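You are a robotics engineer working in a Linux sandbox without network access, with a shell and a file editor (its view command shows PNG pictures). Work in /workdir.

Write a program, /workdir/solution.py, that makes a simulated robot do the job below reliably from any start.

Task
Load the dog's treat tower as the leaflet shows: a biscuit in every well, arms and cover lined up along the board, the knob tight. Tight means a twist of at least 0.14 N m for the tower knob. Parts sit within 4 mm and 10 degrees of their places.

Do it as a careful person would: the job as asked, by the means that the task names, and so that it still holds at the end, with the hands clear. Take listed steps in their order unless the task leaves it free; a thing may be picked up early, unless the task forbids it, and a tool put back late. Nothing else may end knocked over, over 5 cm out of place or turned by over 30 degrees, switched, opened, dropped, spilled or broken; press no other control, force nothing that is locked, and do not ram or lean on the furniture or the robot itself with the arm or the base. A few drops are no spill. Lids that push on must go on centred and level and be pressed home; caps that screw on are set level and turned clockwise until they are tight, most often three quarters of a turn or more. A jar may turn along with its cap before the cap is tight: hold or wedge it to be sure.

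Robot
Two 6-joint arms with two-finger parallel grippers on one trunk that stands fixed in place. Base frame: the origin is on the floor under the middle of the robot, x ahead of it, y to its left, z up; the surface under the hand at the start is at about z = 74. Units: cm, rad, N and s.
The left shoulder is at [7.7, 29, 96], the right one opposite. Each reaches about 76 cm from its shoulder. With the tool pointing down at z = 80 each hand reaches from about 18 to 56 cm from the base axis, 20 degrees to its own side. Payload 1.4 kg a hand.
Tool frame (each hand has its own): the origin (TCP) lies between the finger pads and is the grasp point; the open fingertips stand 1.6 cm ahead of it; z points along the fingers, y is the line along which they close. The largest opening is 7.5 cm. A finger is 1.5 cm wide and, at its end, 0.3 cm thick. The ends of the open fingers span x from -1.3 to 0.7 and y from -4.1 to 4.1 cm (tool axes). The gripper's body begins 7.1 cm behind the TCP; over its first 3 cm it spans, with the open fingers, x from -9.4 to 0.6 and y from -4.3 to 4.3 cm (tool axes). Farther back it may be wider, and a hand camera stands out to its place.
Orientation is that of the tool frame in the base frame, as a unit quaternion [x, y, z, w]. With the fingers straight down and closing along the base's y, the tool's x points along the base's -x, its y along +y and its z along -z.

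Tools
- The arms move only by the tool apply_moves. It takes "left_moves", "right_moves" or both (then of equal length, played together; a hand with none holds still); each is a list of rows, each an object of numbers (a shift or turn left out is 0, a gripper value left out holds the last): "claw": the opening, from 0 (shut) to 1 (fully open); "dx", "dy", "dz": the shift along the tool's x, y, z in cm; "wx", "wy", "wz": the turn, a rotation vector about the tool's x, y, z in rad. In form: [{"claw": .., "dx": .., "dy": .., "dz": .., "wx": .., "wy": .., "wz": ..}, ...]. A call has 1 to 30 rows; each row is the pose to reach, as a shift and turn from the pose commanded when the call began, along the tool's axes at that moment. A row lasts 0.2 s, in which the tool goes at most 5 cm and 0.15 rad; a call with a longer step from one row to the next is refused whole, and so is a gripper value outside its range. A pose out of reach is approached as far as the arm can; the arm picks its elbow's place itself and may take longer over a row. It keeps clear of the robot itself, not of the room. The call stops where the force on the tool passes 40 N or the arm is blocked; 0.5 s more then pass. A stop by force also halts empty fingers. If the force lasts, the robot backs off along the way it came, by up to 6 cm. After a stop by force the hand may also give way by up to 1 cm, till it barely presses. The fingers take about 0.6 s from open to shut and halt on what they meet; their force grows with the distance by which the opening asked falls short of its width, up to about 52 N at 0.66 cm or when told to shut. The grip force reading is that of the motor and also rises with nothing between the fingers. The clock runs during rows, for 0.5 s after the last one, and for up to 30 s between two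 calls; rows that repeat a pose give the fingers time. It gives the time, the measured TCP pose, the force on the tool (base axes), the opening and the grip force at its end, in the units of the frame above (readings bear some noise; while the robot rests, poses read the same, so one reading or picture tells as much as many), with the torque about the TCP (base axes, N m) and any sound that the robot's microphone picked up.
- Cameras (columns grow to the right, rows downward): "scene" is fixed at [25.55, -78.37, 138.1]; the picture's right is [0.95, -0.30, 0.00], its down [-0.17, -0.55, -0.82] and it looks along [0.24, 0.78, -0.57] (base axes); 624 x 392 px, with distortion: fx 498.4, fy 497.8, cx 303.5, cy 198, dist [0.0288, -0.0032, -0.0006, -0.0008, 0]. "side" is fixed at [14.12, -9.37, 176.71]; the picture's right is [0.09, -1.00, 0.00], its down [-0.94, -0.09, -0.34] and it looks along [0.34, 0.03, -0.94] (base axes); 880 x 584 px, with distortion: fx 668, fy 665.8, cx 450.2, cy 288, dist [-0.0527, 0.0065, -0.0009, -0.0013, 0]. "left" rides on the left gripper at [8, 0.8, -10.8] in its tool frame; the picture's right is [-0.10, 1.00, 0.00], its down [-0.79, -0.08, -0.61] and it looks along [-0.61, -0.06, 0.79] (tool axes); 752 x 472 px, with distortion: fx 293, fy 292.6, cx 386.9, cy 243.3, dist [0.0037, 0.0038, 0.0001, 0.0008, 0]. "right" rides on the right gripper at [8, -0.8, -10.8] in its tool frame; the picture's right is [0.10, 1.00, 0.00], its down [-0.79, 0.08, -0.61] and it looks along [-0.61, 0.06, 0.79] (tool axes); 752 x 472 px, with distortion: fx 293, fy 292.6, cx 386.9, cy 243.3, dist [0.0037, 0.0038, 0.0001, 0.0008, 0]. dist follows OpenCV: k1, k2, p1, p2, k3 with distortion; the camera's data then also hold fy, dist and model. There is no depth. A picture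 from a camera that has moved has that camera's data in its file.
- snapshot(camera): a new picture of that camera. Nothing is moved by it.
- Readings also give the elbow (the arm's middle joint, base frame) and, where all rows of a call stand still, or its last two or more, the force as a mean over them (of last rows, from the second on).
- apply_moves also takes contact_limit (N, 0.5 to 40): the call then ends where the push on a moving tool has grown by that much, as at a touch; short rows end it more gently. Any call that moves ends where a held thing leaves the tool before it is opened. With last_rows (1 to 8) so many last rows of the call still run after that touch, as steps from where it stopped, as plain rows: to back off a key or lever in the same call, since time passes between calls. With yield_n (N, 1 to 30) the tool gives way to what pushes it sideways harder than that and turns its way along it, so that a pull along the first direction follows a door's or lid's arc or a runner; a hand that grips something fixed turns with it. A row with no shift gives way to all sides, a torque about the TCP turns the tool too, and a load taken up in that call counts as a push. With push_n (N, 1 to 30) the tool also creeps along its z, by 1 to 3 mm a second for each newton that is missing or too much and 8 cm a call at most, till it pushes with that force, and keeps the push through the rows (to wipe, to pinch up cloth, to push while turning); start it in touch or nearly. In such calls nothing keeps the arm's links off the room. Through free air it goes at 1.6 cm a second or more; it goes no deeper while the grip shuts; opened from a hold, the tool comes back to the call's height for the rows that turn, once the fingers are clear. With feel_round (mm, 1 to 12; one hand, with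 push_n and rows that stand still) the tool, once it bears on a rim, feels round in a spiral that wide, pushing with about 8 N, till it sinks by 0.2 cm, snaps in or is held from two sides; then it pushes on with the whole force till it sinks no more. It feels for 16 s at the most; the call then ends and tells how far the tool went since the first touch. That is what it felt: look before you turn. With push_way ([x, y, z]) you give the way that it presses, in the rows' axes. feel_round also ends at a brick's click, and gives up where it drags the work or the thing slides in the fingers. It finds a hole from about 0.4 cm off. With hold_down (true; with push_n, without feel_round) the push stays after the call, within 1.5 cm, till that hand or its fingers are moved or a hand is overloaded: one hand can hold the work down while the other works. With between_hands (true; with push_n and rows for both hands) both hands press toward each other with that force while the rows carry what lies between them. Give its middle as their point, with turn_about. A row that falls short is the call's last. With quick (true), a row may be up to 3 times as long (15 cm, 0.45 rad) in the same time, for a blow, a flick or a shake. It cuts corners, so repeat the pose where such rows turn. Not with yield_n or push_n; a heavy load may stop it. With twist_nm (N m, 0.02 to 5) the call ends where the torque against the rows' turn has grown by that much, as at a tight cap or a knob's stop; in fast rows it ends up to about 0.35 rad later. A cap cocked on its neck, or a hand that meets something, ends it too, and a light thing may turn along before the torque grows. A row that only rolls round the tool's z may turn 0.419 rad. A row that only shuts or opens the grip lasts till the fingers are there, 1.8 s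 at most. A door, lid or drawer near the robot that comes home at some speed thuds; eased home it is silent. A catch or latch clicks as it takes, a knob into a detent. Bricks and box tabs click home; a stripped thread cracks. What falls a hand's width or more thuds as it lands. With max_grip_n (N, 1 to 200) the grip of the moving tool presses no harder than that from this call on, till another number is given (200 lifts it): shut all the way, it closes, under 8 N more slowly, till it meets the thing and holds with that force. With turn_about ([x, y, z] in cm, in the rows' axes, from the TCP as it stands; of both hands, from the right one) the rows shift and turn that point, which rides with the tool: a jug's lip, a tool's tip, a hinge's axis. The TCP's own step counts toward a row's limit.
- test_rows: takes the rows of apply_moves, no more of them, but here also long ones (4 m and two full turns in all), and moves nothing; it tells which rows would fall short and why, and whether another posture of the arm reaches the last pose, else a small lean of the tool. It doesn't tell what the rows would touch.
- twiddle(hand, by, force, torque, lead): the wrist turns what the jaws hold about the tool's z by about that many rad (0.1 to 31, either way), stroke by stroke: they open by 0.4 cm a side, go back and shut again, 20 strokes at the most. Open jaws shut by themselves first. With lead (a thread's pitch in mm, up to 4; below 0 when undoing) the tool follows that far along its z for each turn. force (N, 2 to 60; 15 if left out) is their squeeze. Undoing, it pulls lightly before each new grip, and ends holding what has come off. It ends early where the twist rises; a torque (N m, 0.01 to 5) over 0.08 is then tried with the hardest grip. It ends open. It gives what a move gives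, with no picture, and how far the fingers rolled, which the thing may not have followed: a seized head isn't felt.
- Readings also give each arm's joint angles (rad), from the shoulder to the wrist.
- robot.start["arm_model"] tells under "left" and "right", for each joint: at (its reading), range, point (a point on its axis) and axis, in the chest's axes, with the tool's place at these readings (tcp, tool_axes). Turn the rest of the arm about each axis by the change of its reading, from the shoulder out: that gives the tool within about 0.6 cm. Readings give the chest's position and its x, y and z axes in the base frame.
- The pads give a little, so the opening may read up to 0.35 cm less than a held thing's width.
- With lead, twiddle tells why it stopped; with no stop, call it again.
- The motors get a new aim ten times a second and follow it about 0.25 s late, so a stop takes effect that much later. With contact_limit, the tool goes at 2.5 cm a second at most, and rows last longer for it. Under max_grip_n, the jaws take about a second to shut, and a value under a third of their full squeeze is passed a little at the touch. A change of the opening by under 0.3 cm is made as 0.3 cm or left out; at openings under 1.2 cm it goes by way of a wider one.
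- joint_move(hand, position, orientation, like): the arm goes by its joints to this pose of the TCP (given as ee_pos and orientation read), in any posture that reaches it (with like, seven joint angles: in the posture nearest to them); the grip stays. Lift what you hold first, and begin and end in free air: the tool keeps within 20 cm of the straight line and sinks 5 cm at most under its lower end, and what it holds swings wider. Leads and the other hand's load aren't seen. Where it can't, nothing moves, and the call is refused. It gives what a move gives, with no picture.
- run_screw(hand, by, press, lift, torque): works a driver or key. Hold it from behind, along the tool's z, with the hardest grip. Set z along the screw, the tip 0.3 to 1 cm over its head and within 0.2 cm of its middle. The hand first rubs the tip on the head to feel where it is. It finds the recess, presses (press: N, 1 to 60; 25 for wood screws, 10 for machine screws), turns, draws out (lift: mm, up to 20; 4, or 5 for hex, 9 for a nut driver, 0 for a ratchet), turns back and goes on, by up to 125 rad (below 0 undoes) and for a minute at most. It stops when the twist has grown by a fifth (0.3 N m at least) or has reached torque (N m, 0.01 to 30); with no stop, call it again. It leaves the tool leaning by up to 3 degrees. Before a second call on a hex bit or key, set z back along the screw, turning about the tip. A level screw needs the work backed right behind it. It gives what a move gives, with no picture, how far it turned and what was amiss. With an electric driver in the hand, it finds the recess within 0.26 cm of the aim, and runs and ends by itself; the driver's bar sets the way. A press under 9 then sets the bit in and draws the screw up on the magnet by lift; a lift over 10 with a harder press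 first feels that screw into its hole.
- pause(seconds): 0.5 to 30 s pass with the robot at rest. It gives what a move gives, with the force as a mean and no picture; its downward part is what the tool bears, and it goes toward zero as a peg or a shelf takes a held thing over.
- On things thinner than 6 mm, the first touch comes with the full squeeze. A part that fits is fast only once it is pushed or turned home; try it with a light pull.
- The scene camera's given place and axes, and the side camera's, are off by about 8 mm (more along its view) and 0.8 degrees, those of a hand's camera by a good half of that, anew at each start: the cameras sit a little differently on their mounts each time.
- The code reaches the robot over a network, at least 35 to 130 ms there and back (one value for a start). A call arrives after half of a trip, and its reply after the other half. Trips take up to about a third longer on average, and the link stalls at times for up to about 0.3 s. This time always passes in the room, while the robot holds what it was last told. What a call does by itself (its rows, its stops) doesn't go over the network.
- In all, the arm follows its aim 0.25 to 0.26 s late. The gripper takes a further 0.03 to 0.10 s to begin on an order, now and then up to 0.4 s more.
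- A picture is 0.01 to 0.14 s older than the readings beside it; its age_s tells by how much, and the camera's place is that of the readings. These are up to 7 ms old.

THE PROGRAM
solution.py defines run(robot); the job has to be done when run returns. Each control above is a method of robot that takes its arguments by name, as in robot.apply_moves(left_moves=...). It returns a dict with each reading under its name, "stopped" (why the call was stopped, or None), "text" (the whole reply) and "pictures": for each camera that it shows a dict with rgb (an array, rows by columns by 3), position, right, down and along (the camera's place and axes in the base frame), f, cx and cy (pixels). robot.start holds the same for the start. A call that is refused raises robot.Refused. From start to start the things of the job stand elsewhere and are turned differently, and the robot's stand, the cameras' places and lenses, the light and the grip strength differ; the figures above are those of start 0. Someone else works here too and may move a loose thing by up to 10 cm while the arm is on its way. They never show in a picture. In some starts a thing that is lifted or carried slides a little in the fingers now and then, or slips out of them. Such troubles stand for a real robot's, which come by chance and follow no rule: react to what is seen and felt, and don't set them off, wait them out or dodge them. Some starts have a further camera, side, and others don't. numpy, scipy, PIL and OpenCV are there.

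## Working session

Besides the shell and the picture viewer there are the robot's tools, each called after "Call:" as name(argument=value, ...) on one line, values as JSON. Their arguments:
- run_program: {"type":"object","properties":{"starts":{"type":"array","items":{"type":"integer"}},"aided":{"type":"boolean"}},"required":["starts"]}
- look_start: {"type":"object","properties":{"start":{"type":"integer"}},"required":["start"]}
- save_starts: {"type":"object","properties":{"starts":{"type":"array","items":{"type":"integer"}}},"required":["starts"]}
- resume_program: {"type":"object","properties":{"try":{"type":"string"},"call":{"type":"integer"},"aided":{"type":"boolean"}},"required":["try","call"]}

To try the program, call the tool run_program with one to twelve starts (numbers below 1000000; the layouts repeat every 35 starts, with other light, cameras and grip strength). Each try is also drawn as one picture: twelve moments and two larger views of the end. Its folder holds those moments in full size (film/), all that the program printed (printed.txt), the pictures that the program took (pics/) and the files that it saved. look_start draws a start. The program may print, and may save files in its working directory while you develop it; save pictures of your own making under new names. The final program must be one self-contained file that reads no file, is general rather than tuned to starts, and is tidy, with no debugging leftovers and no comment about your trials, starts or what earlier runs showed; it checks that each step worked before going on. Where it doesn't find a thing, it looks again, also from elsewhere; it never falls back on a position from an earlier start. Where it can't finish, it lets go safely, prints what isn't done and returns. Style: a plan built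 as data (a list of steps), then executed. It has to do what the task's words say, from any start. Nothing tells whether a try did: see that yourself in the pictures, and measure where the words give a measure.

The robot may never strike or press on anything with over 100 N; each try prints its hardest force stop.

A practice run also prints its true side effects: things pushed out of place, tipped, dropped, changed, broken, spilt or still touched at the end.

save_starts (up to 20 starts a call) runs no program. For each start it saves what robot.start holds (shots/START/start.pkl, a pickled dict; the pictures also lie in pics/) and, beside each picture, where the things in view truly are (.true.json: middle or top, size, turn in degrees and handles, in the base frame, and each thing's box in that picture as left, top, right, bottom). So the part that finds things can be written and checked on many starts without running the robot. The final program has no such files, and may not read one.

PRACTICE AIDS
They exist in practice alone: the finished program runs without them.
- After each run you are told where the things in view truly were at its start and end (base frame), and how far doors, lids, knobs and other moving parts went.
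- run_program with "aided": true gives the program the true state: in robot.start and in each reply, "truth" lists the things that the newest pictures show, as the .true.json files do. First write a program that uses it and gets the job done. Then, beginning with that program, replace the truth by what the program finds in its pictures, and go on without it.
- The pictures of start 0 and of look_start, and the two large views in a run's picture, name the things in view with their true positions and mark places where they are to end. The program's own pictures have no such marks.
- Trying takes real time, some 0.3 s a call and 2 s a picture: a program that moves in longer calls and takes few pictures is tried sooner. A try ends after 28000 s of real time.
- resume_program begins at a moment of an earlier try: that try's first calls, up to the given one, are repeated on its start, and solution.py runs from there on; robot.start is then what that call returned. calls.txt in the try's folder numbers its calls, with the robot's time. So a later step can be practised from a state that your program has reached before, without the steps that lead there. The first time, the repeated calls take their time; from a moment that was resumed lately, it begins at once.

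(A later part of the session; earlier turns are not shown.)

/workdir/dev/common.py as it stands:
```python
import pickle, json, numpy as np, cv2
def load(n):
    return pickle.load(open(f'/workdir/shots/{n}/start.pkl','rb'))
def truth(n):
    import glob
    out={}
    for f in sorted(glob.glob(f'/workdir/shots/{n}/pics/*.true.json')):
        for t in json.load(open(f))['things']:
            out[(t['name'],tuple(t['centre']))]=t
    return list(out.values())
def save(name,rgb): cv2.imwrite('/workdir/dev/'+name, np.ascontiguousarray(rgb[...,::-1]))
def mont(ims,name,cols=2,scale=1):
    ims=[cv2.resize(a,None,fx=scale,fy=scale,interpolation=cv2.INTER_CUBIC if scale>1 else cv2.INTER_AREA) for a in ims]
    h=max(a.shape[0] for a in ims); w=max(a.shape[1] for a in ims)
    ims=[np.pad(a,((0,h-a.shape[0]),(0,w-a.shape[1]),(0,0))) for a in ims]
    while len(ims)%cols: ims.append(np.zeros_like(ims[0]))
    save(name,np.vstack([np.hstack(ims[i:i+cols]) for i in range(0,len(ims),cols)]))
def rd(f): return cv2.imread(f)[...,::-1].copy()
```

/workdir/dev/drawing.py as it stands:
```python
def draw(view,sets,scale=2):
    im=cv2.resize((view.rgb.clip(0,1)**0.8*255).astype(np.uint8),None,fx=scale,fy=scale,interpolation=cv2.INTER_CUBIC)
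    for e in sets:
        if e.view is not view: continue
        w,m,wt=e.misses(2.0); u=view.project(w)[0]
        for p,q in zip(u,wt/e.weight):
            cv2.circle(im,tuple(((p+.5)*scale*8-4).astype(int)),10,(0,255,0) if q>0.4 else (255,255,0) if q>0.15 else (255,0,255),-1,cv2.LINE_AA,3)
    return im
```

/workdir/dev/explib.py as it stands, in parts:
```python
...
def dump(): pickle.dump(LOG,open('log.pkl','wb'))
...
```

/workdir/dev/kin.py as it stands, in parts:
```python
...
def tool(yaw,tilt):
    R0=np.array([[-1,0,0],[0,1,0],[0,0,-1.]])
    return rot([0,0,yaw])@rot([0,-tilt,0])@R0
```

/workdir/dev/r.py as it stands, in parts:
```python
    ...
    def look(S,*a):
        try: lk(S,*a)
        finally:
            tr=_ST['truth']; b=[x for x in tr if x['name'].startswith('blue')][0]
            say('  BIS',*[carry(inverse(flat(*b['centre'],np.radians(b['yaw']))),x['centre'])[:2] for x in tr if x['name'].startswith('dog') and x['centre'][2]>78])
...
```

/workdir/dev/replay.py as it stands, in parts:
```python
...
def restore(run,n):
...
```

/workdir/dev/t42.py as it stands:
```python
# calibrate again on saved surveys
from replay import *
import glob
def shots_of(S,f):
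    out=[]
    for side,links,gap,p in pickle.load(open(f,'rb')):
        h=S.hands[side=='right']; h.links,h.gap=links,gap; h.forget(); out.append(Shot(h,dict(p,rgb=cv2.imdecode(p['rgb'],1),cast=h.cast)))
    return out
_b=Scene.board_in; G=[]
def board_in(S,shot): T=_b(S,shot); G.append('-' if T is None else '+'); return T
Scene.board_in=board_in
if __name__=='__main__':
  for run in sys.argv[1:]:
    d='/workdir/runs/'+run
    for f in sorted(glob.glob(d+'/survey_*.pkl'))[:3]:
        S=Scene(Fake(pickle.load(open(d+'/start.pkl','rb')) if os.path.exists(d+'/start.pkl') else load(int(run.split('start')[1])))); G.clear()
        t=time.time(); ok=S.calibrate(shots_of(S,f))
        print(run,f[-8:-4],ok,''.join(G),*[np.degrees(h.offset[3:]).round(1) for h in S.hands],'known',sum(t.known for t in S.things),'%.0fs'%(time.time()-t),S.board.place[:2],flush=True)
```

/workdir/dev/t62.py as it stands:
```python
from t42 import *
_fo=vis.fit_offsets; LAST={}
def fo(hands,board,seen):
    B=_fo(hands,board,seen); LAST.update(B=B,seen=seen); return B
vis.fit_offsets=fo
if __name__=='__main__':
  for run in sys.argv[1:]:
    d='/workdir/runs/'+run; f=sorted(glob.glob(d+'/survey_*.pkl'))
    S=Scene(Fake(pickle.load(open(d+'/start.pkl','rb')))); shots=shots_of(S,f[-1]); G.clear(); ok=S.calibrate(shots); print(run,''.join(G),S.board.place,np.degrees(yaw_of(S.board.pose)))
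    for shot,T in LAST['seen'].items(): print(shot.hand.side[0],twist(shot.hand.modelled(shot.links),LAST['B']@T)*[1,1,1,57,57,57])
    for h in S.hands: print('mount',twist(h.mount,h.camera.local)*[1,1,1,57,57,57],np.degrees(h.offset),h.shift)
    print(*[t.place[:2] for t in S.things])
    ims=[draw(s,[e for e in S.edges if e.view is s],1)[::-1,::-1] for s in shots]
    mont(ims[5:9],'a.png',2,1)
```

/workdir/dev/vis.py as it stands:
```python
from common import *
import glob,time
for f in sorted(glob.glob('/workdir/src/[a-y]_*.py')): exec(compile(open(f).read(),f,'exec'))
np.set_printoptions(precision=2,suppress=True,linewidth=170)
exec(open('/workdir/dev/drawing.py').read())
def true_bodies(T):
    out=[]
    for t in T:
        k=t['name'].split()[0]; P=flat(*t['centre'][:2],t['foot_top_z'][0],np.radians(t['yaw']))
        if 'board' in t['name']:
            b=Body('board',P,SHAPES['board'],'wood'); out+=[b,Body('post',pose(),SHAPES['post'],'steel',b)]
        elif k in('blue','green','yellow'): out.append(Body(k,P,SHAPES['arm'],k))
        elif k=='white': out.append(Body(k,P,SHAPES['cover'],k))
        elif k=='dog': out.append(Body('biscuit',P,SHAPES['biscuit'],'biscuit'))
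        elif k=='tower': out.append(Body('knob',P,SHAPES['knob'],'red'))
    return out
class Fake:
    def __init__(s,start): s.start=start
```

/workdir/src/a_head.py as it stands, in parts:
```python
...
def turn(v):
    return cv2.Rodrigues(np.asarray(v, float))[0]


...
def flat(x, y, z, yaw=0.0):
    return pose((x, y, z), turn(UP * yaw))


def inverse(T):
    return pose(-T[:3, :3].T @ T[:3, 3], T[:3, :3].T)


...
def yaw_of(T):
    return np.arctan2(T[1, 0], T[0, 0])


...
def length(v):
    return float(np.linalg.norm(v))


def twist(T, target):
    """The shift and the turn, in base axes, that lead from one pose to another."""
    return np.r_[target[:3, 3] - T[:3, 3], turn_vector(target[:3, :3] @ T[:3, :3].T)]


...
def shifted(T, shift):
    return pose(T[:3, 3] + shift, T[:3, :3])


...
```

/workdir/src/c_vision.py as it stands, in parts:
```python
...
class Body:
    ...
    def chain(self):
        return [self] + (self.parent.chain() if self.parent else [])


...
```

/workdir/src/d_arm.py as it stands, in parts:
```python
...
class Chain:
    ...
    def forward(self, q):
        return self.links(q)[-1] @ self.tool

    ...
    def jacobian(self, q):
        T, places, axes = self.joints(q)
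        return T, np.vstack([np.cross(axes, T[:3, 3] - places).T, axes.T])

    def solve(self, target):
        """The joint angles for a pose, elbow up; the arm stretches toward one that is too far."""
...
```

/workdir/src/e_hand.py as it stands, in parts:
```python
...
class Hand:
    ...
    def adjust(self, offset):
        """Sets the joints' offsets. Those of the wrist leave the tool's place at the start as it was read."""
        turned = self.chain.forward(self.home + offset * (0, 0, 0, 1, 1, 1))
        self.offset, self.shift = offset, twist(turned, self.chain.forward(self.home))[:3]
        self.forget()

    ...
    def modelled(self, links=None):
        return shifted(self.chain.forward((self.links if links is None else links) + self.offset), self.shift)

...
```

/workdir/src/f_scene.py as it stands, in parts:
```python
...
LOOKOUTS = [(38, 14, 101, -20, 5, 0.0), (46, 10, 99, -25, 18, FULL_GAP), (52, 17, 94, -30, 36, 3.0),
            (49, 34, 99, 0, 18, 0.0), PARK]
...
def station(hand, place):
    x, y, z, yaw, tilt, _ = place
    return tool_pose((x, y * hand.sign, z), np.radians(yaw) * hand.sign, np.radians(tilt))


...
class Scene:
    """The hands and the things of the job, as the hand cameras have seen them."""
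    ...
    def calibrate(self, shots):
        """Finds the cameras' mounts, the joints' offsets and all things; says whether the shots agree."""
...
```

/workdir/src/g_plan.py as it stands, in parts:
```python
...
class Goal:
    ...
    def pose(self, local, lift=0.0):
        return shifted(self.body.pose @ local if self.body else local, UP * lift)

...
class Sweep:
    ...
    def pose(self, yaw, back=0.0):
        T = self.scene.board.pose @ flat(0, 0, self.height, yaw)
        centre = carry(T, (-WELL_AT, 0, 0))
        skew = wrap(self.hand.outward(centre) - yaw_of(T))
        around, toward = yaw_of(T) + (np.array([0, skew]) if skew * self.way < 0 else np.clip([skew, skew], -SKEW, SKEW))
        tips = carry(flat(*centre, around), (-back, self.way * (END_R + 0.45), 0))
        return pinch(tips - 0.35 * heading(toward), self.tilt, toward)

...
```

View /workdir/dev/a.png

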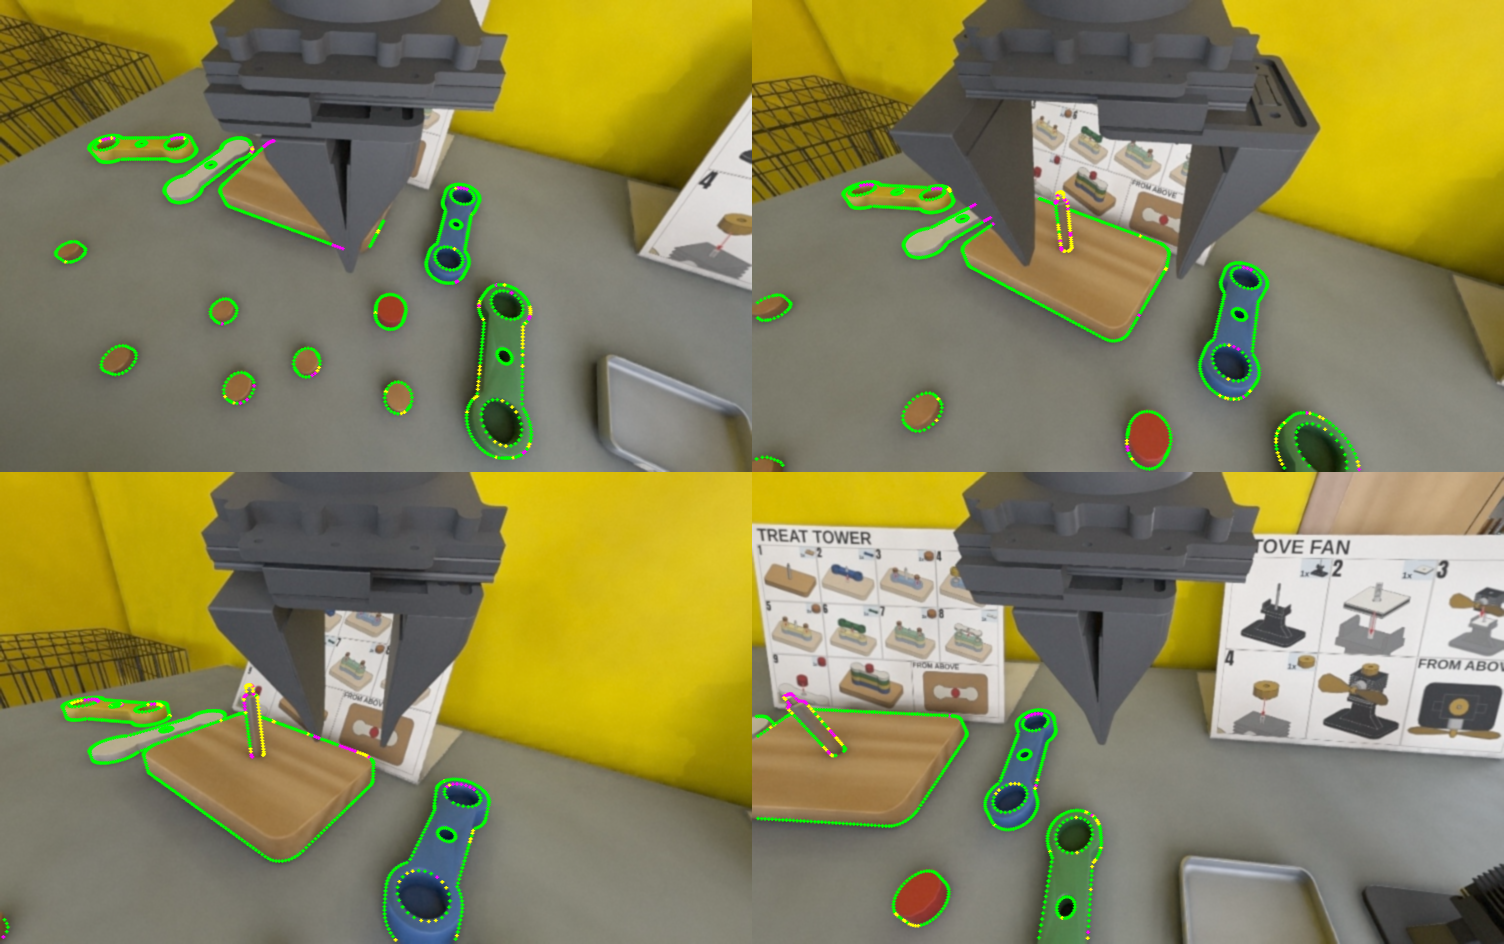

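```bash
cd /workdir/dev; cat > t63.py <<'E'
# collect (links, tool pose relative to the board) from surveys and looks
from t62 import *
OUT={}
for run in sys.argv[1:]:
    d='/workdir/runs/'+run; f=sorted(glob.glob(d+'/survey_*.pkl'))
    S=Scene(Fake(pickle.load(open(d+'/start.pkl','rb')))); shots=shots_of(S,f[-1]); S.calibrate(shots)
    rows=[(s.hand.side,s.links,T,0) for s,T in LAST['seen'].items()]; B=S.board.pose; bt=None
    for f in sorted(glob.glob(d+'/looks/*.pkl'))[:150]:
        S,hand,wanted,tr=restore(run,int(f[-7:-4]))
        b=[x for x in tr or [] if 'board' in x['name']]; bt=bt or (b and b[0])
        if len(rows)>10 and length(rows[-1][1]-hand.links)<0.15: continue
        try: S.look(hand,*wanted)
        except Trouble: continue
        if S.board.support>0.6 and S.board.seen>25: rows.append((hand.side,hand.links,inverse(S.board.pose)@hand.tool.pose,1))
    OUT[run]=(rows,B,bt); print(run,len(rows),B[:2,3],bt['centre'],flush=True)
pickle.dump(OUT,open('kin3.pkl','wb'))
E
time python t63.py 050_start{13,16,20,24,25,9,10,22,26,18}
cat > t64.py <<'E'
from vis import *
D=pickle.load(open('kin3.pkl','rb'))
def mA(h,q,x): h.adjust(x[:6]); return h.modelled(q)
def mB(h,q,x): return h.chain.forward(q+x[:6])
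def mC(h,q,x): return h.chain.forward(q+np.r_[x[:3],0,0,0])@pose((0,0,0),turn(x[3:6]))
def mD(h,q,x): return pose(h.chain.forward(q+np.r_[x[:3],0,0,0])[:3,3],h.chain.forward(q+x[:6])[:3,:3])
def mE(h,q,x): return shifted(h.chain.forward(q+x[:6]),x[6:9]*30)
def mF(h,q,x): return h.chain.forward(q+x[:6])@pose(x[6:9]*30)
def mG(h,q,x): return shifted(h.chain.forward(q+x[:6])@pose(x[6:9]*30),x[9:12]*30)
for run,(rows,B,bt) in D.items():
    S=Scene(Fake(pickle.load(open('/workdir/runs/'+run+'/start.pkl','rb')))); print(run,len(rows))
    for m,n in ((mA,6),(mB,6),(mC,6),(mD,6),(mE,9),(mF,9),(mG,12)):
        def res(x):
            Bt=flat(*bt['centre'][:2],74,yaw_of(B)+x[-1])
            return np.array([twist(m(S.hands[s=='right'],q,x[n*(s=='right'):]),Bt@T) for s,q,T,k in rows])*[1,1,1,57,57,57]
        r=least_squares(lambda x:np.r_[(res(x)/[.2,.2,.2,.35,.35,.35]).ravel(),x/0.2],np.zeros(2*n+1),loss='soft_l1',max_nfev=12)
        e=res(r.x); sc=np.r_[[57]*6,[30]*(n-6)]; print('  ',m.__name__,np.sqrt((e**2).mean(0)),(r.x[:n]*sc).round(1),(r.x[n:2*n]*sc).round(1),flush=True)
E
timeout 400 python t64.py
```

```text
050_start13 31 [56.15 -0.64] [56.0, -1.4, 80.4]
050_start16 66 [ 61.81 -10.89] [61.8, -11.1, 80.4]
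050_start20 74 [58.53 -6.33] [58.4, -6.7, 80.4]
050_start24 11 [62.    7.03] [61.9, 5.7, 80.4]
050_start25 68 [58.55 -7.5 ] [58.6, -6.9, 80.4]
050_start9 19 [50.88 -5.42] [50.9, -4.9, 80.4]
050_start10 46 [60.16  1.44] [60.0, 1.4, 80.4]
050_start22 67 [57.36  6.1 ] [57.2, 5.8, 80.4]
050_start26 52 [59.32 -1.28] [59.0, -1.6, 80.4]
050_start18 69 [61.77 -4.52] [61.9, -4.1, 80.4]
050_start13 31
   mA [0.26 0.23 0.13 0.21 0.36 0.32] [ 1.1  1.5 -1.8 -5.5  0.6  1.7] [-0.4 -0.4  0.9  0.7 -0.7 -3.7]
   mB [0.18 0.29 0.5  0.21 0.41 0.32] [ 1.  -5.1  8.3 -8.8  0.6  1.7] [-0.3  0.5 -0.3  1.  -0.7 -3.7]
   mC [0.23 0.3  0.2  1.   0.68 0.36] [ 0.8 -0.2 -1.  -1.3 -4.5 -0.9] [-0.3  0.1  0.6 -0.7  0.1 -3.6]
   mD [0.19 0.3  0.19 0.2  0.35 0.32] [ 0.9 -0.3 -0.6 -5.   0.6  1.8] [-0.3  0.1  0.4  0.7 -0.8 -3.9]
   mE [0.14 0.16 0.14 0.15 0.42 0.31] [ 0.1  0.6 -1.4 -4.8  0.2  1.  -2.3  0.1 -0.3] [-0.6 -0.3  0.8  0.8 -0.9 -4.   0.3  0.4 -0.1]
   mF [0.15 0.29 0.24 0.24 0.33 0.32] [ 1.5 -2.6  3.9 -7.2  0.9  2.3  1.2  0.1 -0.4] [-0.2  0.6 -0.5  1.1 -0.8 -3.8  0.  -0.1 -0. ]
   mG [0.1  0.13 0.12 0.17 0.37 0.31] [ 0.4  0.2  2.7 -8.7  0.5  1.5  1.1  0.4  0.6 -1.8 -0.3  2.3] [-0.2 -0.4  1.3  0.4 -0.8 -3.9  0.3  0.1  0.1  0.7  0.1  0.3]
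050_start16 66
   mA [0.15 0.16 0.09 0.34 0.36 0.37] [ 1.4  0.1  0.1 -3.7  2.   2. ] [ 0.5  0.1  0.2 -3.3  1.3 -1.3]
   mB [0.36 0.35 0.32 0.31 0.41 0.36] [ 1.2 -4.2  6.1 -5.4  2.1  2.2] [ 0.7 -2.7  4.4 -4.5  1.2 -1.4]
   mC [0.28 0.3  0.2  1.06 0.55 0.35] [ 0.6 -0.9  0.4 -1.6 -3.1 -1.4] [ 0.3 -1.2  0.8  1.1 -2.5 -1.6]
   mD [0.25 0.32 0.2  0.33 0.37 0.36] [ 0.7 -0.9  0.5 -3.3  1.8  1.4] [ 0.3 -1.2  0.9 -2.6  1.2 -1.6]
   mE [0.13 0.15 0.1  0.35 0.36 0.36] [ 0.9 -0.3  0.4 -4.1  1.8  1.5 -1.7  0.4  0.1] [ 0.2  0.   0.5 -3.5  1.2 -1.4 -1.5  0.1  0.3]
   mF [0.23 0.35 0.14 0.34 0.39 0.36] [ 1.2 -1.1  0.6 -3.6  2.1  1.9  1.5  0.1 -0.3] [ 0.6 -1.4  2.3 -3.8  1.3 -1.4  0.6  0.3 -0.5]
   mG [0.12 0.11 0.08 0.35 0.37 0.36] [ 0.4 -0.2  2.3 -6.1  1.8  1.2  0.5 -0.2  0.4 -1.6 -0.   1.5] [ 0.5  0.   0.5 -3.5  1.2 -1.5  0.1  0.1 -0.2 -1.2 -0.2  0.2]
050_start20 74
   mA [0.25 0.17 0.17 0.27 0.48 0.41] [-0.1  0.   0.3 -0.4  0.  -1.7] [-0.7 -0.3  1.3  4.8 -0.3  3.6]
   mB [0.26 0.39 0.2  0.27 0.52 0.41] [-0.   0.   0.2 -0.2 -0.1 -2. ] [-1.2  3.7 -4.4  6.3 -0.3  3.4]
   mC [0.42 0.31 0.31 1.17 1.1  0.4 ] [-0.1  0.   0.1  0.  -0.1  1.8] [-1.   1.2  1.3 -0.5  2.5  3.2]
   mD [0.37 0.34 0.29 0.25 0.5  0.41] [-0.1  0.1  0.1 -0.1 -0.1 -1.8] [-1.   1.3  0.9  3.5 -0.4  3.4]
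   mE [0.2  0.17 0.14 0.28 0.44 0.4 ] [ 0.4  0.4  0.3 -0.7  0.3 -1.3  0.   0.4  0.3] [-0.5  0.9  0.3  4.5 -0.2  3.8  1.6 -0.2  0.1]
   mF [0.22 0.34 0.19 0.26 0.49 0.41] [ 0.3  0.4  0.4 -0.8  0.  -1.7 -0.1  0.3 -0.5] [-1.2  3.1 -3.1  5.6 -0.3  3.5 -0.5 -0.1  0.1]
   mG [0.17 0.17 0.14 0.29 0.43 0.41] [ 0.6  0.4  0.4 -0.9  0.4 -1.2 -0.   0.1 -0.1  0.1  0.5  0.3] [-0.4  0.7  0.2  4.8 -0.1  3.9  0.1  0.2  0.1  1.7 -0.3 -0. ]
050_start24 11
   mA [0.33 0.38 0.44 0.4  0.34 0.2 ] [-0.3  0.3 -0.2 -4.7  1.3 -2.2] [-2.6 -3.   2.1  5.5 -1.9 -2. ]
   mB [0.42 0.33 0.32 0.39 0.24 0.17] [ 0.9 -3.8  5.1 -5.8  1.9 -1. ] [-1.1  2.  -4.6  7.3 -1.4 -0.8]
   mC [0.24 0.43 0.67 0.85 0.26 0.14] [ 0.1 -0.2 -0.7 -1.9 -3.5  1.7] [-0.8 -2.   2.3 -1.9  4.2 -0.4]
   mD [0.21 0.44 0.67 0.37 0.24 0.18] [ 0.2 -0.4 -0.5 -3.8  1.8 -1.2] [-0.9 -1.9  1.9  4.8 -1.4 -1. ]
   mE [0.19 0.17 0.17 0.33 0.28 0.18] [ 0.9 -0.7  0.5 -4.4  2.1 -0.6 -1.5  0.2 -0. ] [-1.2  0.2 -0.4  5.1 -1.5 -1.2  1.2  0.1  0.7]
   mF [0.28 0.24 0.19 0.35 0.26 0.19] [ 2.6 -0.8  2.2 -6.   2.4  0.2  1.2  1.2 -1.1] [-2.4  1.7 -3.3  6.4 -1.7 -1.7 -0.3  1.  -0.3]
   mG [0.16 0.07 0.07 0.36 0.23 0.19] [ 0.9 -0.2 -0.6 -3.8  2.1 -0.5  0.3 -0.  -0.7 -1.2  0.  -0.7] [-0.9 -0.1 -0.7  5.6 -1.5 -1.1  0.4  0.1 -1.1  2.  -0.  -0.5]
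050_start25 68
   mA [0.54 0.28 0.23 0.21 0.59 0.29] [-1.1 -0.6  2.5  5.6  2.4  0.5] [ 0.5  0.2 -0.1 -3.3  0.5 -2.1]
   mB [0.57 0.44 0.24 0.47 0.65 0.3 ] [ 0.1  3.1 -2.7  6.3  3.1  1.7] [ 0.6 -2.1  2.9 -3.6  0.5 -2.2]
   mC [0.58 0.43 0.35 1.41 1.35 0.31] [-0.8  1.5  2.  -1.5  3.9 -1.2] [ 0.3 -0.8  0.1  0.8 -2.3 -2.7]
   mD [0.55 0.42 0.34 0.18 0.62 0.28] [-0.9  1.7  1.5  4.5  2.2  0.3] [ 0.3 -0.8  0.3 -2.7  0.7 -1.9]
   mE [0.3  0.28 0.17 0.22 0.53 0.29] [ 0.1  2.4 -3.2  8.3  2.7  1.   1.1 -0.2 -0.5] [ 0.5  0.3  0.3 -3.8  0.9 -1.6 -1.4 -0.3  0.4]
   mF [0.32 0.39 0.24 0.2  0.58 0.28] [-0.4  4.7 -5.1  8.   2.4  0.6 -0.6 -0.1 -0.1] [ 0.7 -1.9  2.9 -4.1  1.  -1.5  0.5  0.1 -0.3]
   mG [0.28 0.21 0.17 0.21 0.56 0.28] [-1.3  1.7 -2.5  8.4  2.6  0.8 -0.4 -0.4 -0.7  0.8 -1.3 -1.5] [ 1.7  0.2  0.4 -3.8  0.9 -1.6  0.1  0.  -0.1 -0.7 -1.4  0.4]
050_start9 19
   mA [0.14 0.26 0.16 0.27 0.38 0.25] [-1.3 -0.3  0.9  3.2 -0.1  0.1] [-0.1  0.5 -0.3 -3.4 -2.7 -0.5]
   mB [0.35 0.39 0.36 0.29 0.43 0.25] [-0.7  2.5 -2.6  3.8 -0.2  0.1] [-0.8 -3.   4.5 -4.6 -2.7 -0.7]
   mC [0.46 0.35 0.32 0.73 1.24 0.36] [-0.5  0.1  1.7 -0.1  1.8 -0.9] [-0.1 -0.8  0.1 -1.8 -3.1 -0.9]
   mD [0.33 0.41 0.32 0.31 0.26 0.25] [-0.6  0.4  0.9  2.4 -0.1  0.2] [ 0.  -0.8  0.4 -3.1 -2.4  0.2]
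   mE [0.14 0.23 0.18 0.27 0.35 0.25] [-0.7 -0.2  0.8  3.3 -0.1  0.3  1.2 -0.5 -0.2] [-0.2 -0.2  0.6 -3.7 -2.6 -0.3 -1.1 -0.9  0.1]
   mF [0.25 0.46 0.3  0.28 0.35 0.27] [-0.8  2.3 -2.7  4.1 -0.3 -0.4 -0.4  0.1  0.3] [-0.7 -2.4  3.3 -4.2 -2.5 -0.2  0.5  0.1 -0. ]
   mG [0.18 0.18 0.13 0.29 0.3  0.25] [-0.6 -0.2  1.5  2.5 -0.1  0.4  0.5 -0.   0.5  1.5 -0.4  0.8] [ 0.   0.   0.7 -4.1 -2.5 -0.   0.4  0.1 -0.1 -0.9 -0.9  0.4]
050_start10 46
   mA [0.14 0.12 0.18 0.32 0.53 0.28] [-0.8 -0.1  0.7  1.5 -1.  -1.7] [-0.5 -0.1  1.   2.   0.2 -2.9]
   mB [0.15 0.27 0.14 0.36 0.49 0.28] [-0.9  1.3 -1.3  2.  -0.9 -1.6] [-0.3  1.9 -2.2  3.   0.2 -2.9]
   mC [0.14 0.27 0.23 0.83 0.44 0.31] [-0.8  0.5  0.5  1.1  0.5  1.3] [-0.6  0.8  0.6  0.1  1.3 -3.1]
   mD [0.12 0.27 0.23 0.35 0.5  0.29] [-0.7  0.5  0.4  1.2 -0.9 -1.5] [-0.6  0.8  0.5  1.5  0.1 -3. ]
   mE [0.08 0.17 0.14 0.33 0.51 0.28] [-0.   0.2  0.3  1.6 -0.9 -1.5  0.9  0.6 -0. ] [-0.8  0.9 -0.2  2.3  0.3 -2.6  0.2  0.8  0.1]
   mF [0.11 0.26 0.14 0.32 0.53 0.28] [-0.9  1.1 -0.9  1.8 -1.  -1.7 -0.2  0.1  0. ] [-0.4  1.7 -1.4  2.5  0.2 -2.8 -0.2  0.1 -0.1]
   mG [0.08 0.13 0.14 0.37 0.46 0.29] [-0.1 -0.1  1.   1.1 -0.8 -1.3  0.4 -0.2  0.1  1.3  0.5  0.3] [-0.5  0.5  0.3  2.1  0.4 -2.6  0.2  0.2 -0.2  0.8  0.4  0. ]
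050_start22 67
   mA [0.16 0.13 0.12 0.22 0.44 0.28] [ 0.1 -0.   0.2 -1.7  0.1 -5.2] [-0.3 -0.5  1.2 -1.2  0.8 -0.2]
   mB [0.15 0.23 0.16 0.24 0.41 0.28] [ 0.5 -1.3  2.1 -2.2  0.3 -4.9] [ 0.4 -0.8  1.6 -1.2  1.2  0.3]
   mC [0.36 0.14 0.12 0.51 0.39 0.27] [ 0.  -0.1 -0.4 -0.2 -1.   5.2] [ 0.  -0.3  0.4  0.7 -0.8 -0.1]
   mD [0.33 0.15 0.12 0.23 0.41 0.28] [ 0.1 -0.2 -0.2 -1.1  0.2 -5. ] [ 0.  -0.2  0.4 -0.7  0.8 -0.2]
   mE [0.11 0.15 0.1  0.21 0.44 0.28] [-0.2  0.2  0.6 -2.2  0.1 -5.2 -0.8 -0.4  0.4] [ 0.1  0.2  0.  -0.8  0.8 -0.2 -0.4  0.   0.1]
   mF [0.13 0.17 0.09 0.25 0.39 0.28] [ 0.5 -0.5  1.3 -2.3  0.3 -4.9  0.1 -0.1 -0.4] [ 0.2 -0.2  0.6 -0.9  1.   0.1  0.3  0.2 -0.2]
   mG [0.1  0.13 0.08 0.22 0.43 0.28] [-0.   0.1  0.5 -2.1  0.2 -5.1 -0.   0.1 -0.4 -0.6 -0.4  0. ] [ 0.1  0.1  0.2 -0.9  0.9 -0.2  0.3  0.  -0.1 -0.2  0.1  0.2]
050_start26 52
   mA [0.09 0.11 0.21 0.31 0.38 0.25] [-0.2 -0.2  0.6 -0.7 -1.1  0.1] [-0.4 -0.3  0.9  0.9 -0.4  1.1]
   mB [0.12 0.14 0.18 0.26 0.45 0.25] [-0.5 -0.7  1.4 -0.9 -1.2 -0.1] [-0.6  0.6 -0.7  1.7 -0.6  0.8]
   mC [0.13 0.13 0.22 0.43 0.31 0.26] [-0.2 -0.3  0.6  1.  -0.7 -0.1] [-0.4 -0.1  0.9 -0.5  0.3  1.2]
   mD [0.12 0.13 0.22 0.3  0.38 0.25] [-0.2 -0.3  0.7 -0.6 -1.1  0.2] [-0.4 -0.1  0.8  0.7 -0.4  1.1]
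   mE [0.09 0.13 0.16 0.28 0.41 0.25] [-0.5  0.4  0.3 -0.9 -1.2  0.  -0.4  0.2  0.3] [-0.3  0.5 -0.3  1.4 -0.5  1.   0.2 -0.3  0.1]
   mF [0.11 0.14 0.13 0.28 0.41 0.25] [-0.3  0.   0.5 -0.8 -1.1  0.1  0.2  0.1 -0.3] [-0.4  0.9 -1.   1.6 -0.5  0.9  0.1 -0.2 -0.2]
   mG [0.09 0.12 0.13 0.3  0.38 0.25] [-0.5  0.2  0.8 -1.2 -1.   0.2  0.4 -0.1  0.2 -0.1  0.2  0.7] [ 0.   0.6 -0.1  1.  -0.4  1.2  0.5  0.   0.2  0.5 -0.4  0.7]
050_start18 69
   mA [0.16 0.14 0.12 0.26 0.52 0.37] [-0.7 -0.2  0.8  2.1  0.8 -4.2] [ 0.4  0.2 -0.1 -1.4  3.1 -0.6]
   mB [0.16 0.24 0.17 0.35 0.38 0.37] [-0.   2.1 -3.   3.4  1.4 -3.5] [ 1.4 -1.3  2.1 -2.   3.5 -0.1]
   mC [0.18 0.19 0.21 0.85 1.1  0.38] [-0.7  0.8  0.1 -0.8  1.6  4.1] [ 0.4 -0.5  0.2  2.5 -1.1 -0.6]
   mD [0.18 0.19 0.21 0.26 0.51 0.37] [-0.7  0.9 -0.   1.8  0.8 -4.2] [ 0.4 -0.5  0.3 -1.1  3.1 -0.6]
   mE [0.1  0.13 0.12 0.3  0.43 0.37] [-0.9  0.4 -0.1  2.4  1.2 -3.8  0.2 -1.2 -0. ] [ 1.7 -0.2  0.8 -1.9  3.4 -0.3 -0.2 -0.5  0.3]
   mF [0.12 0.18 0.14 0.33 0.4  0.37] [-0.3  1.3 -1.4  2.7  1.2 -3.8 -0.4 -0.2  0.2] [ 1.3 -0.7  1.3 -1.9  3.5 -0.   0.2  0.1 -0.2]
   mG [0.09 0.13 0.11 0.31 0.42 0.37] [-0.9  0.1  0.5  2.2  1.2 -3.7  0.2 -0.2 -0.1  0.6 -1.2 -0. ] [ 1.8 -0.4  0.9 -1.8  3.4 -0.2  0.  -0.  -0.2 -0.  -0.5  0.1]
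real	4m49.022s
user	5m35.118s
sys	0m0.895s
```

```bash
cd /workdir/dev; cat > t65.py <<'E'
from vis import *
D=pickle.load(open('kin3.pkl','rb'))
def mk(h,x,frac):
    turned=h.chain.forward(h.home+x[:6]*(0,0,0,1,1,1)); sh=twist(turned,h.chain.forward(h.home))[:3]*frac+x[6:9]
    return lambda q: shifted(h.chain.forward(q+x[:6]),sh)
for frac,j,sd in ((1,.006,.001),(1,.006,.3),(1,.006,.6),(.85,.006,.3),(.85,.004,.5),(.85,.01,.5)):
  out=[];A=[]
  for run,(rows,B,bt) in D.items():
    S=Scene(Fake(pickle.load(open('/workdir/runs/'+run+'/start.pkl','rb'))))
    def res(x,kk):
        M=[mk(h,x[9*i:],frac) for i,h in enumerate(S.hands)]; Bt=flat(B[0,3]+x[18],B[1,3]+x[19],74,yaw_of(B)+x[20])
        return np.array([twist(M[s=='right'](q),Bt@T) for s,q,T,k in rows if k==kk])
    pr=np.tile(np.repeat([j,.05,sd],3),2)
    r=least_squares(lambda x:np.r_[(res(x,0)/np.repeat([.2,.006],3)).ravel(),x[:18]/pr],np.zeros(21),loss='soft_l1',max_nfev=25,x_scale=np.r_[pr,1,1,.02])
    e=res(r.x,1); A.append(e); out.append('%s %.2f/%.2f'%(run[9:],np.sqrt((e[:,:3]**2).sum(1).mean()),np.linalg.norm(e[:,:3],axis=1).max()))
  A=np.vstack(A)*[1,1,1,57,57,57]; print(frac,j,sd,'mean',A.mean(0),'sd',A.std(0)); print('   ',*out,flush=True)
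E
timeout 550 python t65.py
```

```text
1 0.006 0.001 mean [-0.13  0.05 -0.21  0.05  0.16  0.01] sd [0.31 0.3  0.18 0.44 0.52 0.37]
    13 0.57/1.05 16 0.30/0.65 20 0.53/1.04 24 1.03/1.03 25 0.92/2.72 9 0.51/1.01 10 0.48/0.80 22 0.32/0.82 26 0.48/0.91 18 0.35/0.67
1 0.006 0.3 mean [-0.15  0.04 -0.21  0.06  0.16  0.01] sd [0.28 0.3  0.19 0.44 0.5  0.36]
    13 0.47/0.84 16 0.32/0.65 20 0.53/1.03 24 0.55/0.55 25 0.91/2.71 9 0.50/1.01 10 0.48/0.79 22 0.33/0.84 26 0.48/0.88 18 0.34/0.66
1 0.006 0.6 mean [-0.16  0.04 -0.21  0.06  0.16  0.01] sd [0.29 0.3  0.2  0.44 0.5  0.36]
    13 0.46/0.82 16 0.34/0.70 20 0.53/1.03 24 0.57/0.57 25 0.92/2.72 9 0.50/1.01 10 0.48/0.78 22 0.34/0.84 26 0.48/0.88 18 0.34/0.65
0.85 0.006 0.3 mean [-0.15  0.04 -0.21  0.06  0.16  0.01] sd [0.27 0.3  0.19 0.44 0.5  0.36]
    13 0.46/0.81 16 0.32/0.65 20 0.52/1.01 24 0.54/0.54 25 0.89/2.65 9 0.50/1.02 10 0.48/0.79 22 0.33/0.84 26 0.48/0.88 18 0.34/0.66
0.85 0.004 0.5 mean [-0.14  0.05 -0.2   0.07  0.16  0.01] sd [0.29 0.3  0.2  0.45 0.49 0.36]
    13 0.45/0.81 16 0.33/0.70 20 0.53/1.02 24 0.53/0.53 25 0.91/2.70 9 0.51/1.08 10 0.49/0.79 22 0.33/0.84 26 0.49/0.87 18 0.34/0.65
0.85 0.01 0.5 mean [-0.17  0.04 -0.21  0.06  0.17  0.01] sd [0.27 0.29 0.19 0.44 0.5  0.36]
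    13 0.46/0.81 16 0.34/0.69 20 0.52/1.02 24 0.61/0.61 25 0.90/2.66 9 0.50/0.97 10 0.47/0.79 22 0.34/0.85 26 0.48/0.90 18 0.35/0.66
```

```bash
cd /workdir; grep -B7 -A4 TROUBLE runs/050_start25/log.txt | cut -c1-190; cd dev; python - <<'E'
from vis import *
S=Scene(Fake(pickle.load(open('/workdir/runs/050_start25/start.pkl','rb')))); h=S.hands[0]
print(h.chain.low,h.chain.high,h.home)
for p in LOOKOUTS: print(h.chain.solve(station(h,p)))
D=pickle.load(open('kin3.pkl','rb')); rows,B,bt=D['050_start25']
h.adjust(np.radians([-0.5,0.4,0.1,6.1,2.4,0.4]))
for s,q,T,k in rows:
    if s=='left': print(k,q,twist(h.modelled(q),B@T)*[1,1,1,57,57,57])
E
```

```text
 106   211  look 24 l d[ 0.1  0.1  0.1 -0.3  0.4  0. ] yello 0.60/113 0.1s
 108   213  look 25 l d[ 0.   0.2 -0.  -0.1 -0.1 -0. ] yello 0.58/112 0.1s
 112   218   gap 3.94 53.2
 114   225  look 26 l d[-1.5  1.  -0.8  0.7  1.3 -0.3] board 0.59/29 yello 0.67/107 est[-5.99  7.26 16.94] true[-6.1  7.4 17. ] yaw 50.2/51 tilt 1.5/1 1.4s
 116   229  look 27 l d[-0.4 -0.1 -0.1 -0.2  0.3  0.1] board 0.92/45 yello 0.68/107 est[ 0.35  1.03 15.81] true[ 0.3  1.1 16. ] yaw 50.1/51 tilt 1.0/1 0.1s
 118   231  look 28 l d[-0.2  0.1 -0.   0.  -0.   0. ] board 0.89/45 yello 0.67/107 est[ 0.08  0.26 15.18] true[ 0.1  0.3 15.3] yaw 49.9/51 tilt 0.1/1 0.1s
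 125   240  look 29 l d[-0.1  0.1 -0.1  0.1 -0.1  0.1] board 0.90/48 yello 0.68/106 est[ 0.09  0.03 14.38] true[ 0.1  0.  14.5] yaw 50.6/51 tilt 0.4/1 0.1s
 125   240 TROUBLE the left hand doesn't reach that far
 125   240  set_down
 127   250  locate green arm 1 from [ 51.68 -40.67  74.  ] to False None 0.16
 127   250  look 30 l d[-0.2  0.2 -0.3  0.2  0.4  0.1] 0.4s
 136   263  take yellow arm right tilt 40 [ 35.18 -25.32  74.  ]
--
 241   453  look 57 r d[ 0.1 -0.1 -0.1 -0.2  0.1 -0. ] board 0.89/25 biscu 0.80/14 est[-6.73  0.04  6.98] true[-6.8 -0.1  7. ] yaw 69.7/-88 tilt 0.0/0 0.1s
 241   453 STEP thread green arm
 241   453  take green arm right tilt 35 [ 51.75 -40.73  74.  ]
 243   458  look 58 r d[ 0.1 -0.1 -0.   0.6 -0.3  0. ] green 0.63/122 0.1s
 245   461  locate green arm 1 from [ 51.64 -41.06  74.  ] to False None 0.10
 245   461  look 59 r d[-0.1 -0.3  0.1 -0.3 -0.1 -0. ] green 0.42/132 0.4s
 249   466 STOP stopped in row 6 (right hand): the held thing left the tool; the commanded pose is now the measured one
 249   466 TROUBLE stopped in row 6 (right hand): the held thing left the tool; the commanded pose is now the measured one
 249   466   gap 3.04 0.0
 260   485  locate green arm 5 from [ 52.34 -41.35  74.  ] to [ 52.23 -41.66  74.  ] None 0.73
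 260   485  take green arm right tilt 35 [ 52.23 -41.66  74.  ]
 262   491  look 60 r d[ 0.2  0.  -0.   0.5 -0.2 -0.2] green 0.60/123 0.1s
--
 305   561  look 73 r d[ 0.1 -0.1  0.   0.   0.5 -0. ] board 0.75/78 blue  0.87/52 yaw 1.9/2 yello 0.86/52 yaw 1.1/1 green 0.64/126 yaw 0.8/1 0.1s
 305   561 STEP fill green arm 1
 305   561  take biscuit left tilt 40 [ 45.33 -14.17  74.  ]
 309   574  look 74 l d[-0.3  0.4 -0.7  0.9 -1.3  0.1] biscu 0.92/28 0.1s
 311   576  look 75 l d[ 0.  -0.  -0.1  0.1  0.2  0. ] biscu 0.62/27 0.1s
 314   580   gap 2.94 2.6
 316   586  look 76 l d[-0.7  0.4 -0.3  0.5  1.6 -0.2] board 0.93/62 green 0.60/105 yaw 0.6/1 biscu 0.85/18 est[ 7.38  1.25 14.69] true[ 7.3  1.3 14.6] yaw 30.7/-51 tilt 1.8/1 0.5s
 316   586 TROUBLE the left hand doesn't reach that far
 316   586  set_down
 319   604  look 77 l d[0. 0. 0. 0. 0. 0.] 0.1s
 328   617  take biscuit right tilt 40 [ 30.03 -30.58  74.  ]
 332   631  look 78 r d[ 0.1 -0.6  0.1 -0.1 -0.  -0. ] biscu 0.82/28 0.1s
--
 415   752  look 96 l d[-0.2  0.3 -0.5  0.2  0.4  0. ] board 0.85/5 cover 0.80/87 est[-3.75  8.38 16.48] true[-4.   8.3 16.4] yaw 28.3/30 tilt 0.8/1 0.1s
 417   755  look 97 l d[-1.   0.2 -0.1  0.8  0.4  0.6] board 0.92/19 cover 0.79/87 est[ 0.47  1.38 15.68] true[ 0.5  1.3 15.7] yaw 31.2/32 tilt 1.2/1 1.5s
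 425   767  look 98 l d[-0.   0.1 -0.1 -0.1  0.1  0. ] board 0.93/24 cover 0.82/87 est[ 0.4   0.38 13.43] true[ 0.4  0.3 13.4] yaw 31.3/32 tilt 0.6/1 0.1s
 433   777  look 99 l d[-0.1  0.  -0.   0.  -0.  -0. ] board 0.95/23 cover 0.81/87 est[ 0.22  0.39 13.73] true[ 0.2  0.3 13.7] yaw 30.3/31 tilt 0.4/1 0.1s
 441   787  look 100 l d[ 0.   0.1 -0.   0.   0.1  0. ] board 0.94/24 cover 0.81/87 est[ 0.35  0.45 13.3 ] true[ 0.3  0.4 13.3] yaw 30.4/31 tilt 1.0/1 0.1s
 449   798  look 101 l d[-0.1 -0.1  0.1 -0.1 -0.  -0. ] board 0.93/23 cover 0.81/87 est[ 0.17  0.48 13.92] true[ 0.2  0.4 13.9] yaw 30.0/31 tilt 0.8/1 0.1s
 457   808  look 102 l d[-0.   0.  -0.1 -0.1  0.1  0. ] board 0.94/23 cover 0.80/87 est[ 0.25  0.38 13.63] true[ 0.3  0.3 13.6] yaw 30.3/31 tilt 0.9/1 0.1s
 457   808 TROUBLE the cover doesn't come to rest over its place
 459   812  look 103 l d[-0.5  0.5 -0.6  0.3  0.9  0.1] board 0.63/107 cover 0.79/87 est[-6.19  6.76 15.38] true[-6.4  6.7 15.2] yaw 49.1/51 tilt 2.2/2 1.6s
 461   816  look 104 l d[-0.3 -0.1 -0.1  0.4 -0.  -0. ] board 0.89/25 cover 0.70/87 est[-0.04  0.56 15.75] true[ 0.   0.6 15.8] yaw 50.0/51 tilt 0.7/1 0.1s
 465   821  look 105 l d[ 0.1  0.   0.1  0.4 -0.1  0. ] board 0.88/28 cover 0.71/87 est[-0.02 -0.12 14.75] true[ 0.1 -0.1 14.7] yaw 50.6/52 tilt 0.6/0 0.1s
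 468   824  look 106 l d[ 0.1  0.   0.  -0.   0.1  0. ] board 0.78/33 cover 0.77/87 est[ 0.05 -0.08 12.64] true[ 0.1 -0.1 12.6] yaw 50.3/51 tilt 0.1/0 0.1s
[-2.58 -1.54  0.03 -1.54  0.03 -2.06] [3.02 2.06 3.05 1.54 3.11 2.06] [0.57 0.33 1.5  1.31 1.58 0.56]
[0.45 0.45 1.14 1.47 1.58 0.11]
[0.46 0.6  1.   1.23 1.58 0.03]
[ 0.24  0.42  1.55  0.56  1.4  -0.23]
[-0.09  0.52  1.12  1.19  1.54 -0.09]
[-0.22 -0.01  1.74  1.24  1.53 -0.21]
0 [0.45 0.44 1.15 1.42 1.58 0.11] [ 0.13  0.03 -0.05  0.12 -0.51 -0.01]
0 [0.47 0.6  0.99 1.24 1.58 0.03] [-0.56  0.43 -0.12  0.41  0.28 -0.01]
0 [ 0.24  0.42  1.56  0.56  1.41 -0.23] [ 0.06 -0.01 -0.08  0.29  0.24 -0.27]
0 [-0.09  0.51  1.13  1.19  1.54 -0.09] [-0.06 -0.11  0.1   0.   -0.05 -0.02]
0 [-0.22 -0.02  1.74  1.24  1.53 -0.22] [ 0.39 -0.03  0.16 -0.4  -0.5  -0.04]
1 [ 0.98  1.02  1.    0.33  1.31 -0.27] [-0.69  1.01 -0.84  1.16  0.46 -0.48]
1 [ 0.97  1.13  1.    0.2   1.32 -0.26] [-0.66  1.2  -0.84  1.22  0.28 -0.36]
1 [ 0.43  0.9   1.07  0.5   1.08 -0.62] [-0.97  0.6  -0.4   0.3   1.17 -0.05]
1 [ 0.44  0.95  0.94  0.56  1.08 -0.64] [-1.24  0.67 -0.55  0.46  1.26 -0.01]
1 [-0.05  0.83  1.66 -0.13  1.3  -0.3 ] [ 0.33  0.31  0.13 -0.41  0.32 -0.31]
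1 [ 0.61  1.07  0.55  0.71  1.48 -0.07] [-1.95  0.96 -0.89  0.5   1.52 -0.11]
1 [ 0.61  1.17  0.42  0.72  1.49 -0.08] [-2.24  1.17 -0.95  0.59  1.42  0.07]
1 [ 0.42  0.74  1.32  0.35  1.17 -0.47] [-0.45  0.32 -0.22  0.3   0.77 -0.3 ]
1 [ 0.45  0.95  1.21  0.24  1.17 -0.48] [-0.81  0.67 -0.28  0.54  0.94  0.03]
1 [ 0.42  0.8   1.26  0.38  1.14 -0.51] [-0.64  0.46 -0.4   0.28  0.96 -0.02]
1 [ 0.58  0.23  2.69 -0.39  2.02  0.71] [ 0.04  0.28 -0.22  0.58 -0.38  0.14]
1 [ 0.42  0.91  0.97  0.61  1.06 -0.65] [-1.17  0.43 -0.47  0.35  1.78 -0.15]
1 [ 0.43  0.98  0.8   0.69  1.07 -0.65] [-1.4   0.73 -0.6   0.47  1.7   0.03]
1 [0.98 0.97 1.08 0.53 2.09 0.86] [-0.36  0.47 -0.63  0.98 -0.91 -0.09]
1 [ 0.45  0.83  1.02  0.57  1.19 -0.47] [-0.93  0.49 -0.3   0.53  1.61 -0.08]
1 [ 0.66  0.2   2.4  -0.12  1.93  0.52] [-0.04  0.41 -0.27  0.48 -0.41 -0.2 ]
1 [ 0.44  0.84  0.98  0.6   1.16 -0.49] [-1.07  0.45 -0.33  0.32  1.54  0.03]
1 [ 0.45  0.87  1.11  0.39  1.17 -0.47] [-0.75  0.63 -0.42  0.65  1.73 -0.08]
1 [ 0.34  0.5   2.01 -0.24  1.69  0.15] [-0.16  0.12 -0.08  0.1  -0.03  0.14]
1 [ 0.35  0.67  2.04 -0.44  1.69  0.16] [-0.11  0.26 -0.03  0.27 -0.13  0.18]
1 [ 0.61  0.9   0.9   0.44  1.49 -0.05] [-1.21  0.52 -0.65  0.79  0.94 -0.95]
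1 [ 0.6   0.91  1.02  0.29  1.47 -0.06] [-1.07  0.62 -0.58  1.01  0.81 -0.27]
1 [0.7  0.65 1.33 0.35 1.57 0.04] [ 0.06  0.5  -0.33  0.75  0.79 -0.56]
1 [0.59 0.6  1.41 0.31 1.55 0.02] [ 0.11  0.4  -0.23  0.74  0.96 -0.58]
1 [ 0.44  0.69  1.26  0.44  1.21 -0.42] [-0.43  0.34 -0.2   0.49  1.28 -0.1 ]
1 [ 0.45  0.86  1.13  0.42  1.17 -0.48] [-0.86  0.43 -0.32  0.58  1.63 -0.  ]
1 [ 0.35  0.57  1.7  -0.17  0.94 -0.4 ] [ 0.    0.1  -0.22  0.53  1.04 -0.09]
1 [ 0.45  0.85  1.14  0.41  1.17 -0.48] [-0.61  0.83 -0.4   0.67  1.5   0.22]
1 [ 0.58  0.89  0.94  0.44  1.34 -0.2 ] [-1.04  0.74 -0.55  0.62  1.03 -0.51]
1 [ 0.58  0.9   1.01  0.3   1.33 -0.2 ] [-0.9   0.81 -0.3   0.5   1.11 -0.27]
```

```bash
cd /workdir/dev; cat > t66.py <<'E'
from vis import *
D=pickle.load(open('kin3.pkl','rb'))
sets=[('050_start25','left'),('050_start20','right'),('050_start13','left'),('050_start16','left'),('050_start16','right'),('050_start25','right')]
def model(h,Q,Js,x,lam,w,cols):
    out=[]
    for q,J in zip(Q,Js):
        Jw=(J*np.repeat([1,w],3)[:,None])*cols
        dq=Jw.T@np.linalg.solve(Jw@Jw.T+lam**2*np.eye(6),np.r_[x[6:9],0,0,0])
        out.append(h.chain.forward(q+x[:6]+dq*cols))
    return out
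for lam,w,cols in ((.3,100,1),(5,100,1),(10,100,1),(15,100,1),(5,30,1),(10,30,1),(5,15,1)):
  print(lam,w,end=': ')
  for run,side in sets:
    rows,B,bt=D[run]; rows=[r for r in rows if r[0]==side]
    S=Scene(Fake(pickle.load(open('/workdir/runs/'+run+'/start.pkl','rb')))); h=S.hands[side=='right']
    Q=[r[1] for r in rows]; Js=[h.chain.jacobian(q)[1] for q in Q]
    def res(x):
        Bt=flat(*bt['centre'][:2],74,yaw_of(B)+x[-1])
        return np.array([twist(M,Bt@r[2]) for M,r in zip(model(h,Q,Js,x,lam,w,np.ones(6)),rows)])
    pr=np.r_[np.repeat([.006,.2,5],3),.01]
    r=least_squares(lambda x:np.r_[(res(x)/np.repeat([.2,.006],3)).ravel(),x/pr],np.zeros(10),max_nfev=6,x_scale=pr)
    e=res(r.x); print('%s%s %.2f %.2f |'%(run[9:],side[0],np.sqrt((e[:,:3]**2).sum(1).mean()),57*np.sqrt((e[:,3:]**2).sum(1).mean())),end=' ',flush=True)
  print()
for run,side in sets: print(run,side,np.percentile([r[1][2] for r in D[run][0] if r[0]==side],[0,10,50,100]))
E
timeout 550 python t66.py
```

```text
0.3 100: 25l 0.50 0.74 | 20r 0.31 0.69 | 13l 0.36 0.61 | 16l 0.28 0.42 | 16r 0.20 0.65 | 25r 0.21 0.52 | 
5 100: 25l 0.40 0.78 | 20r 0.30 0.69 | 13l 0.34 0.59 | 16l 0.37 0.45 | 16r 0.22 0.65 | 25r 0.27 0.51 | 
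10 100: 25l 0.41 0.80 | 20r 0.39 0.70 | 13l 0.50 0.61 | 16l 0.51 0.51 | 16r 0.36 0.66 | 25r 0.40 0.53 | 
15 100: 25l 0.48 0.80 | 20r 0.44 0.70 | 13l 0.61 0.67 | 16l 0.57 0.58 | 16r 0.43 0.68 | 25r 0.45 0.55 | 
5 30: 25l 0.46 0.93 | 20r 0.30 0.75 | 13l 0.37 0.55 | 16l 0.39 0.50 | 16r 0.22 0.65 | 25r 0.27 0.49 | 
10 30: 25l 0.47 0.99 | 20r 0.35 0.79 | 13l 0.51 0.69 | 16l 0.50 0.65 | 16r 0.32 0.71 | 25r 0.37 0.53 | 
5 15: 25l 0.55 1.06 | 20r 0.33 0.84 | 13l 0.45 0.71 | 16l 0.43 0.67 | 16r 0.24 0.72 | 25r 0.30 0.55 | 
050_start25 left [0.42 0.92 1.13 2.69]
050_start20 right [0.84 0.99 1.38 2.72]
050_start13 left [0.86 0.94 1.08 1.74]
050_start16 left [1.01 1.01 1.14 1.74]
050_start16 right [0.85 0.93 1.49 2.71]
050_start25 right [0.84 0.9  1.13 2.53]
```

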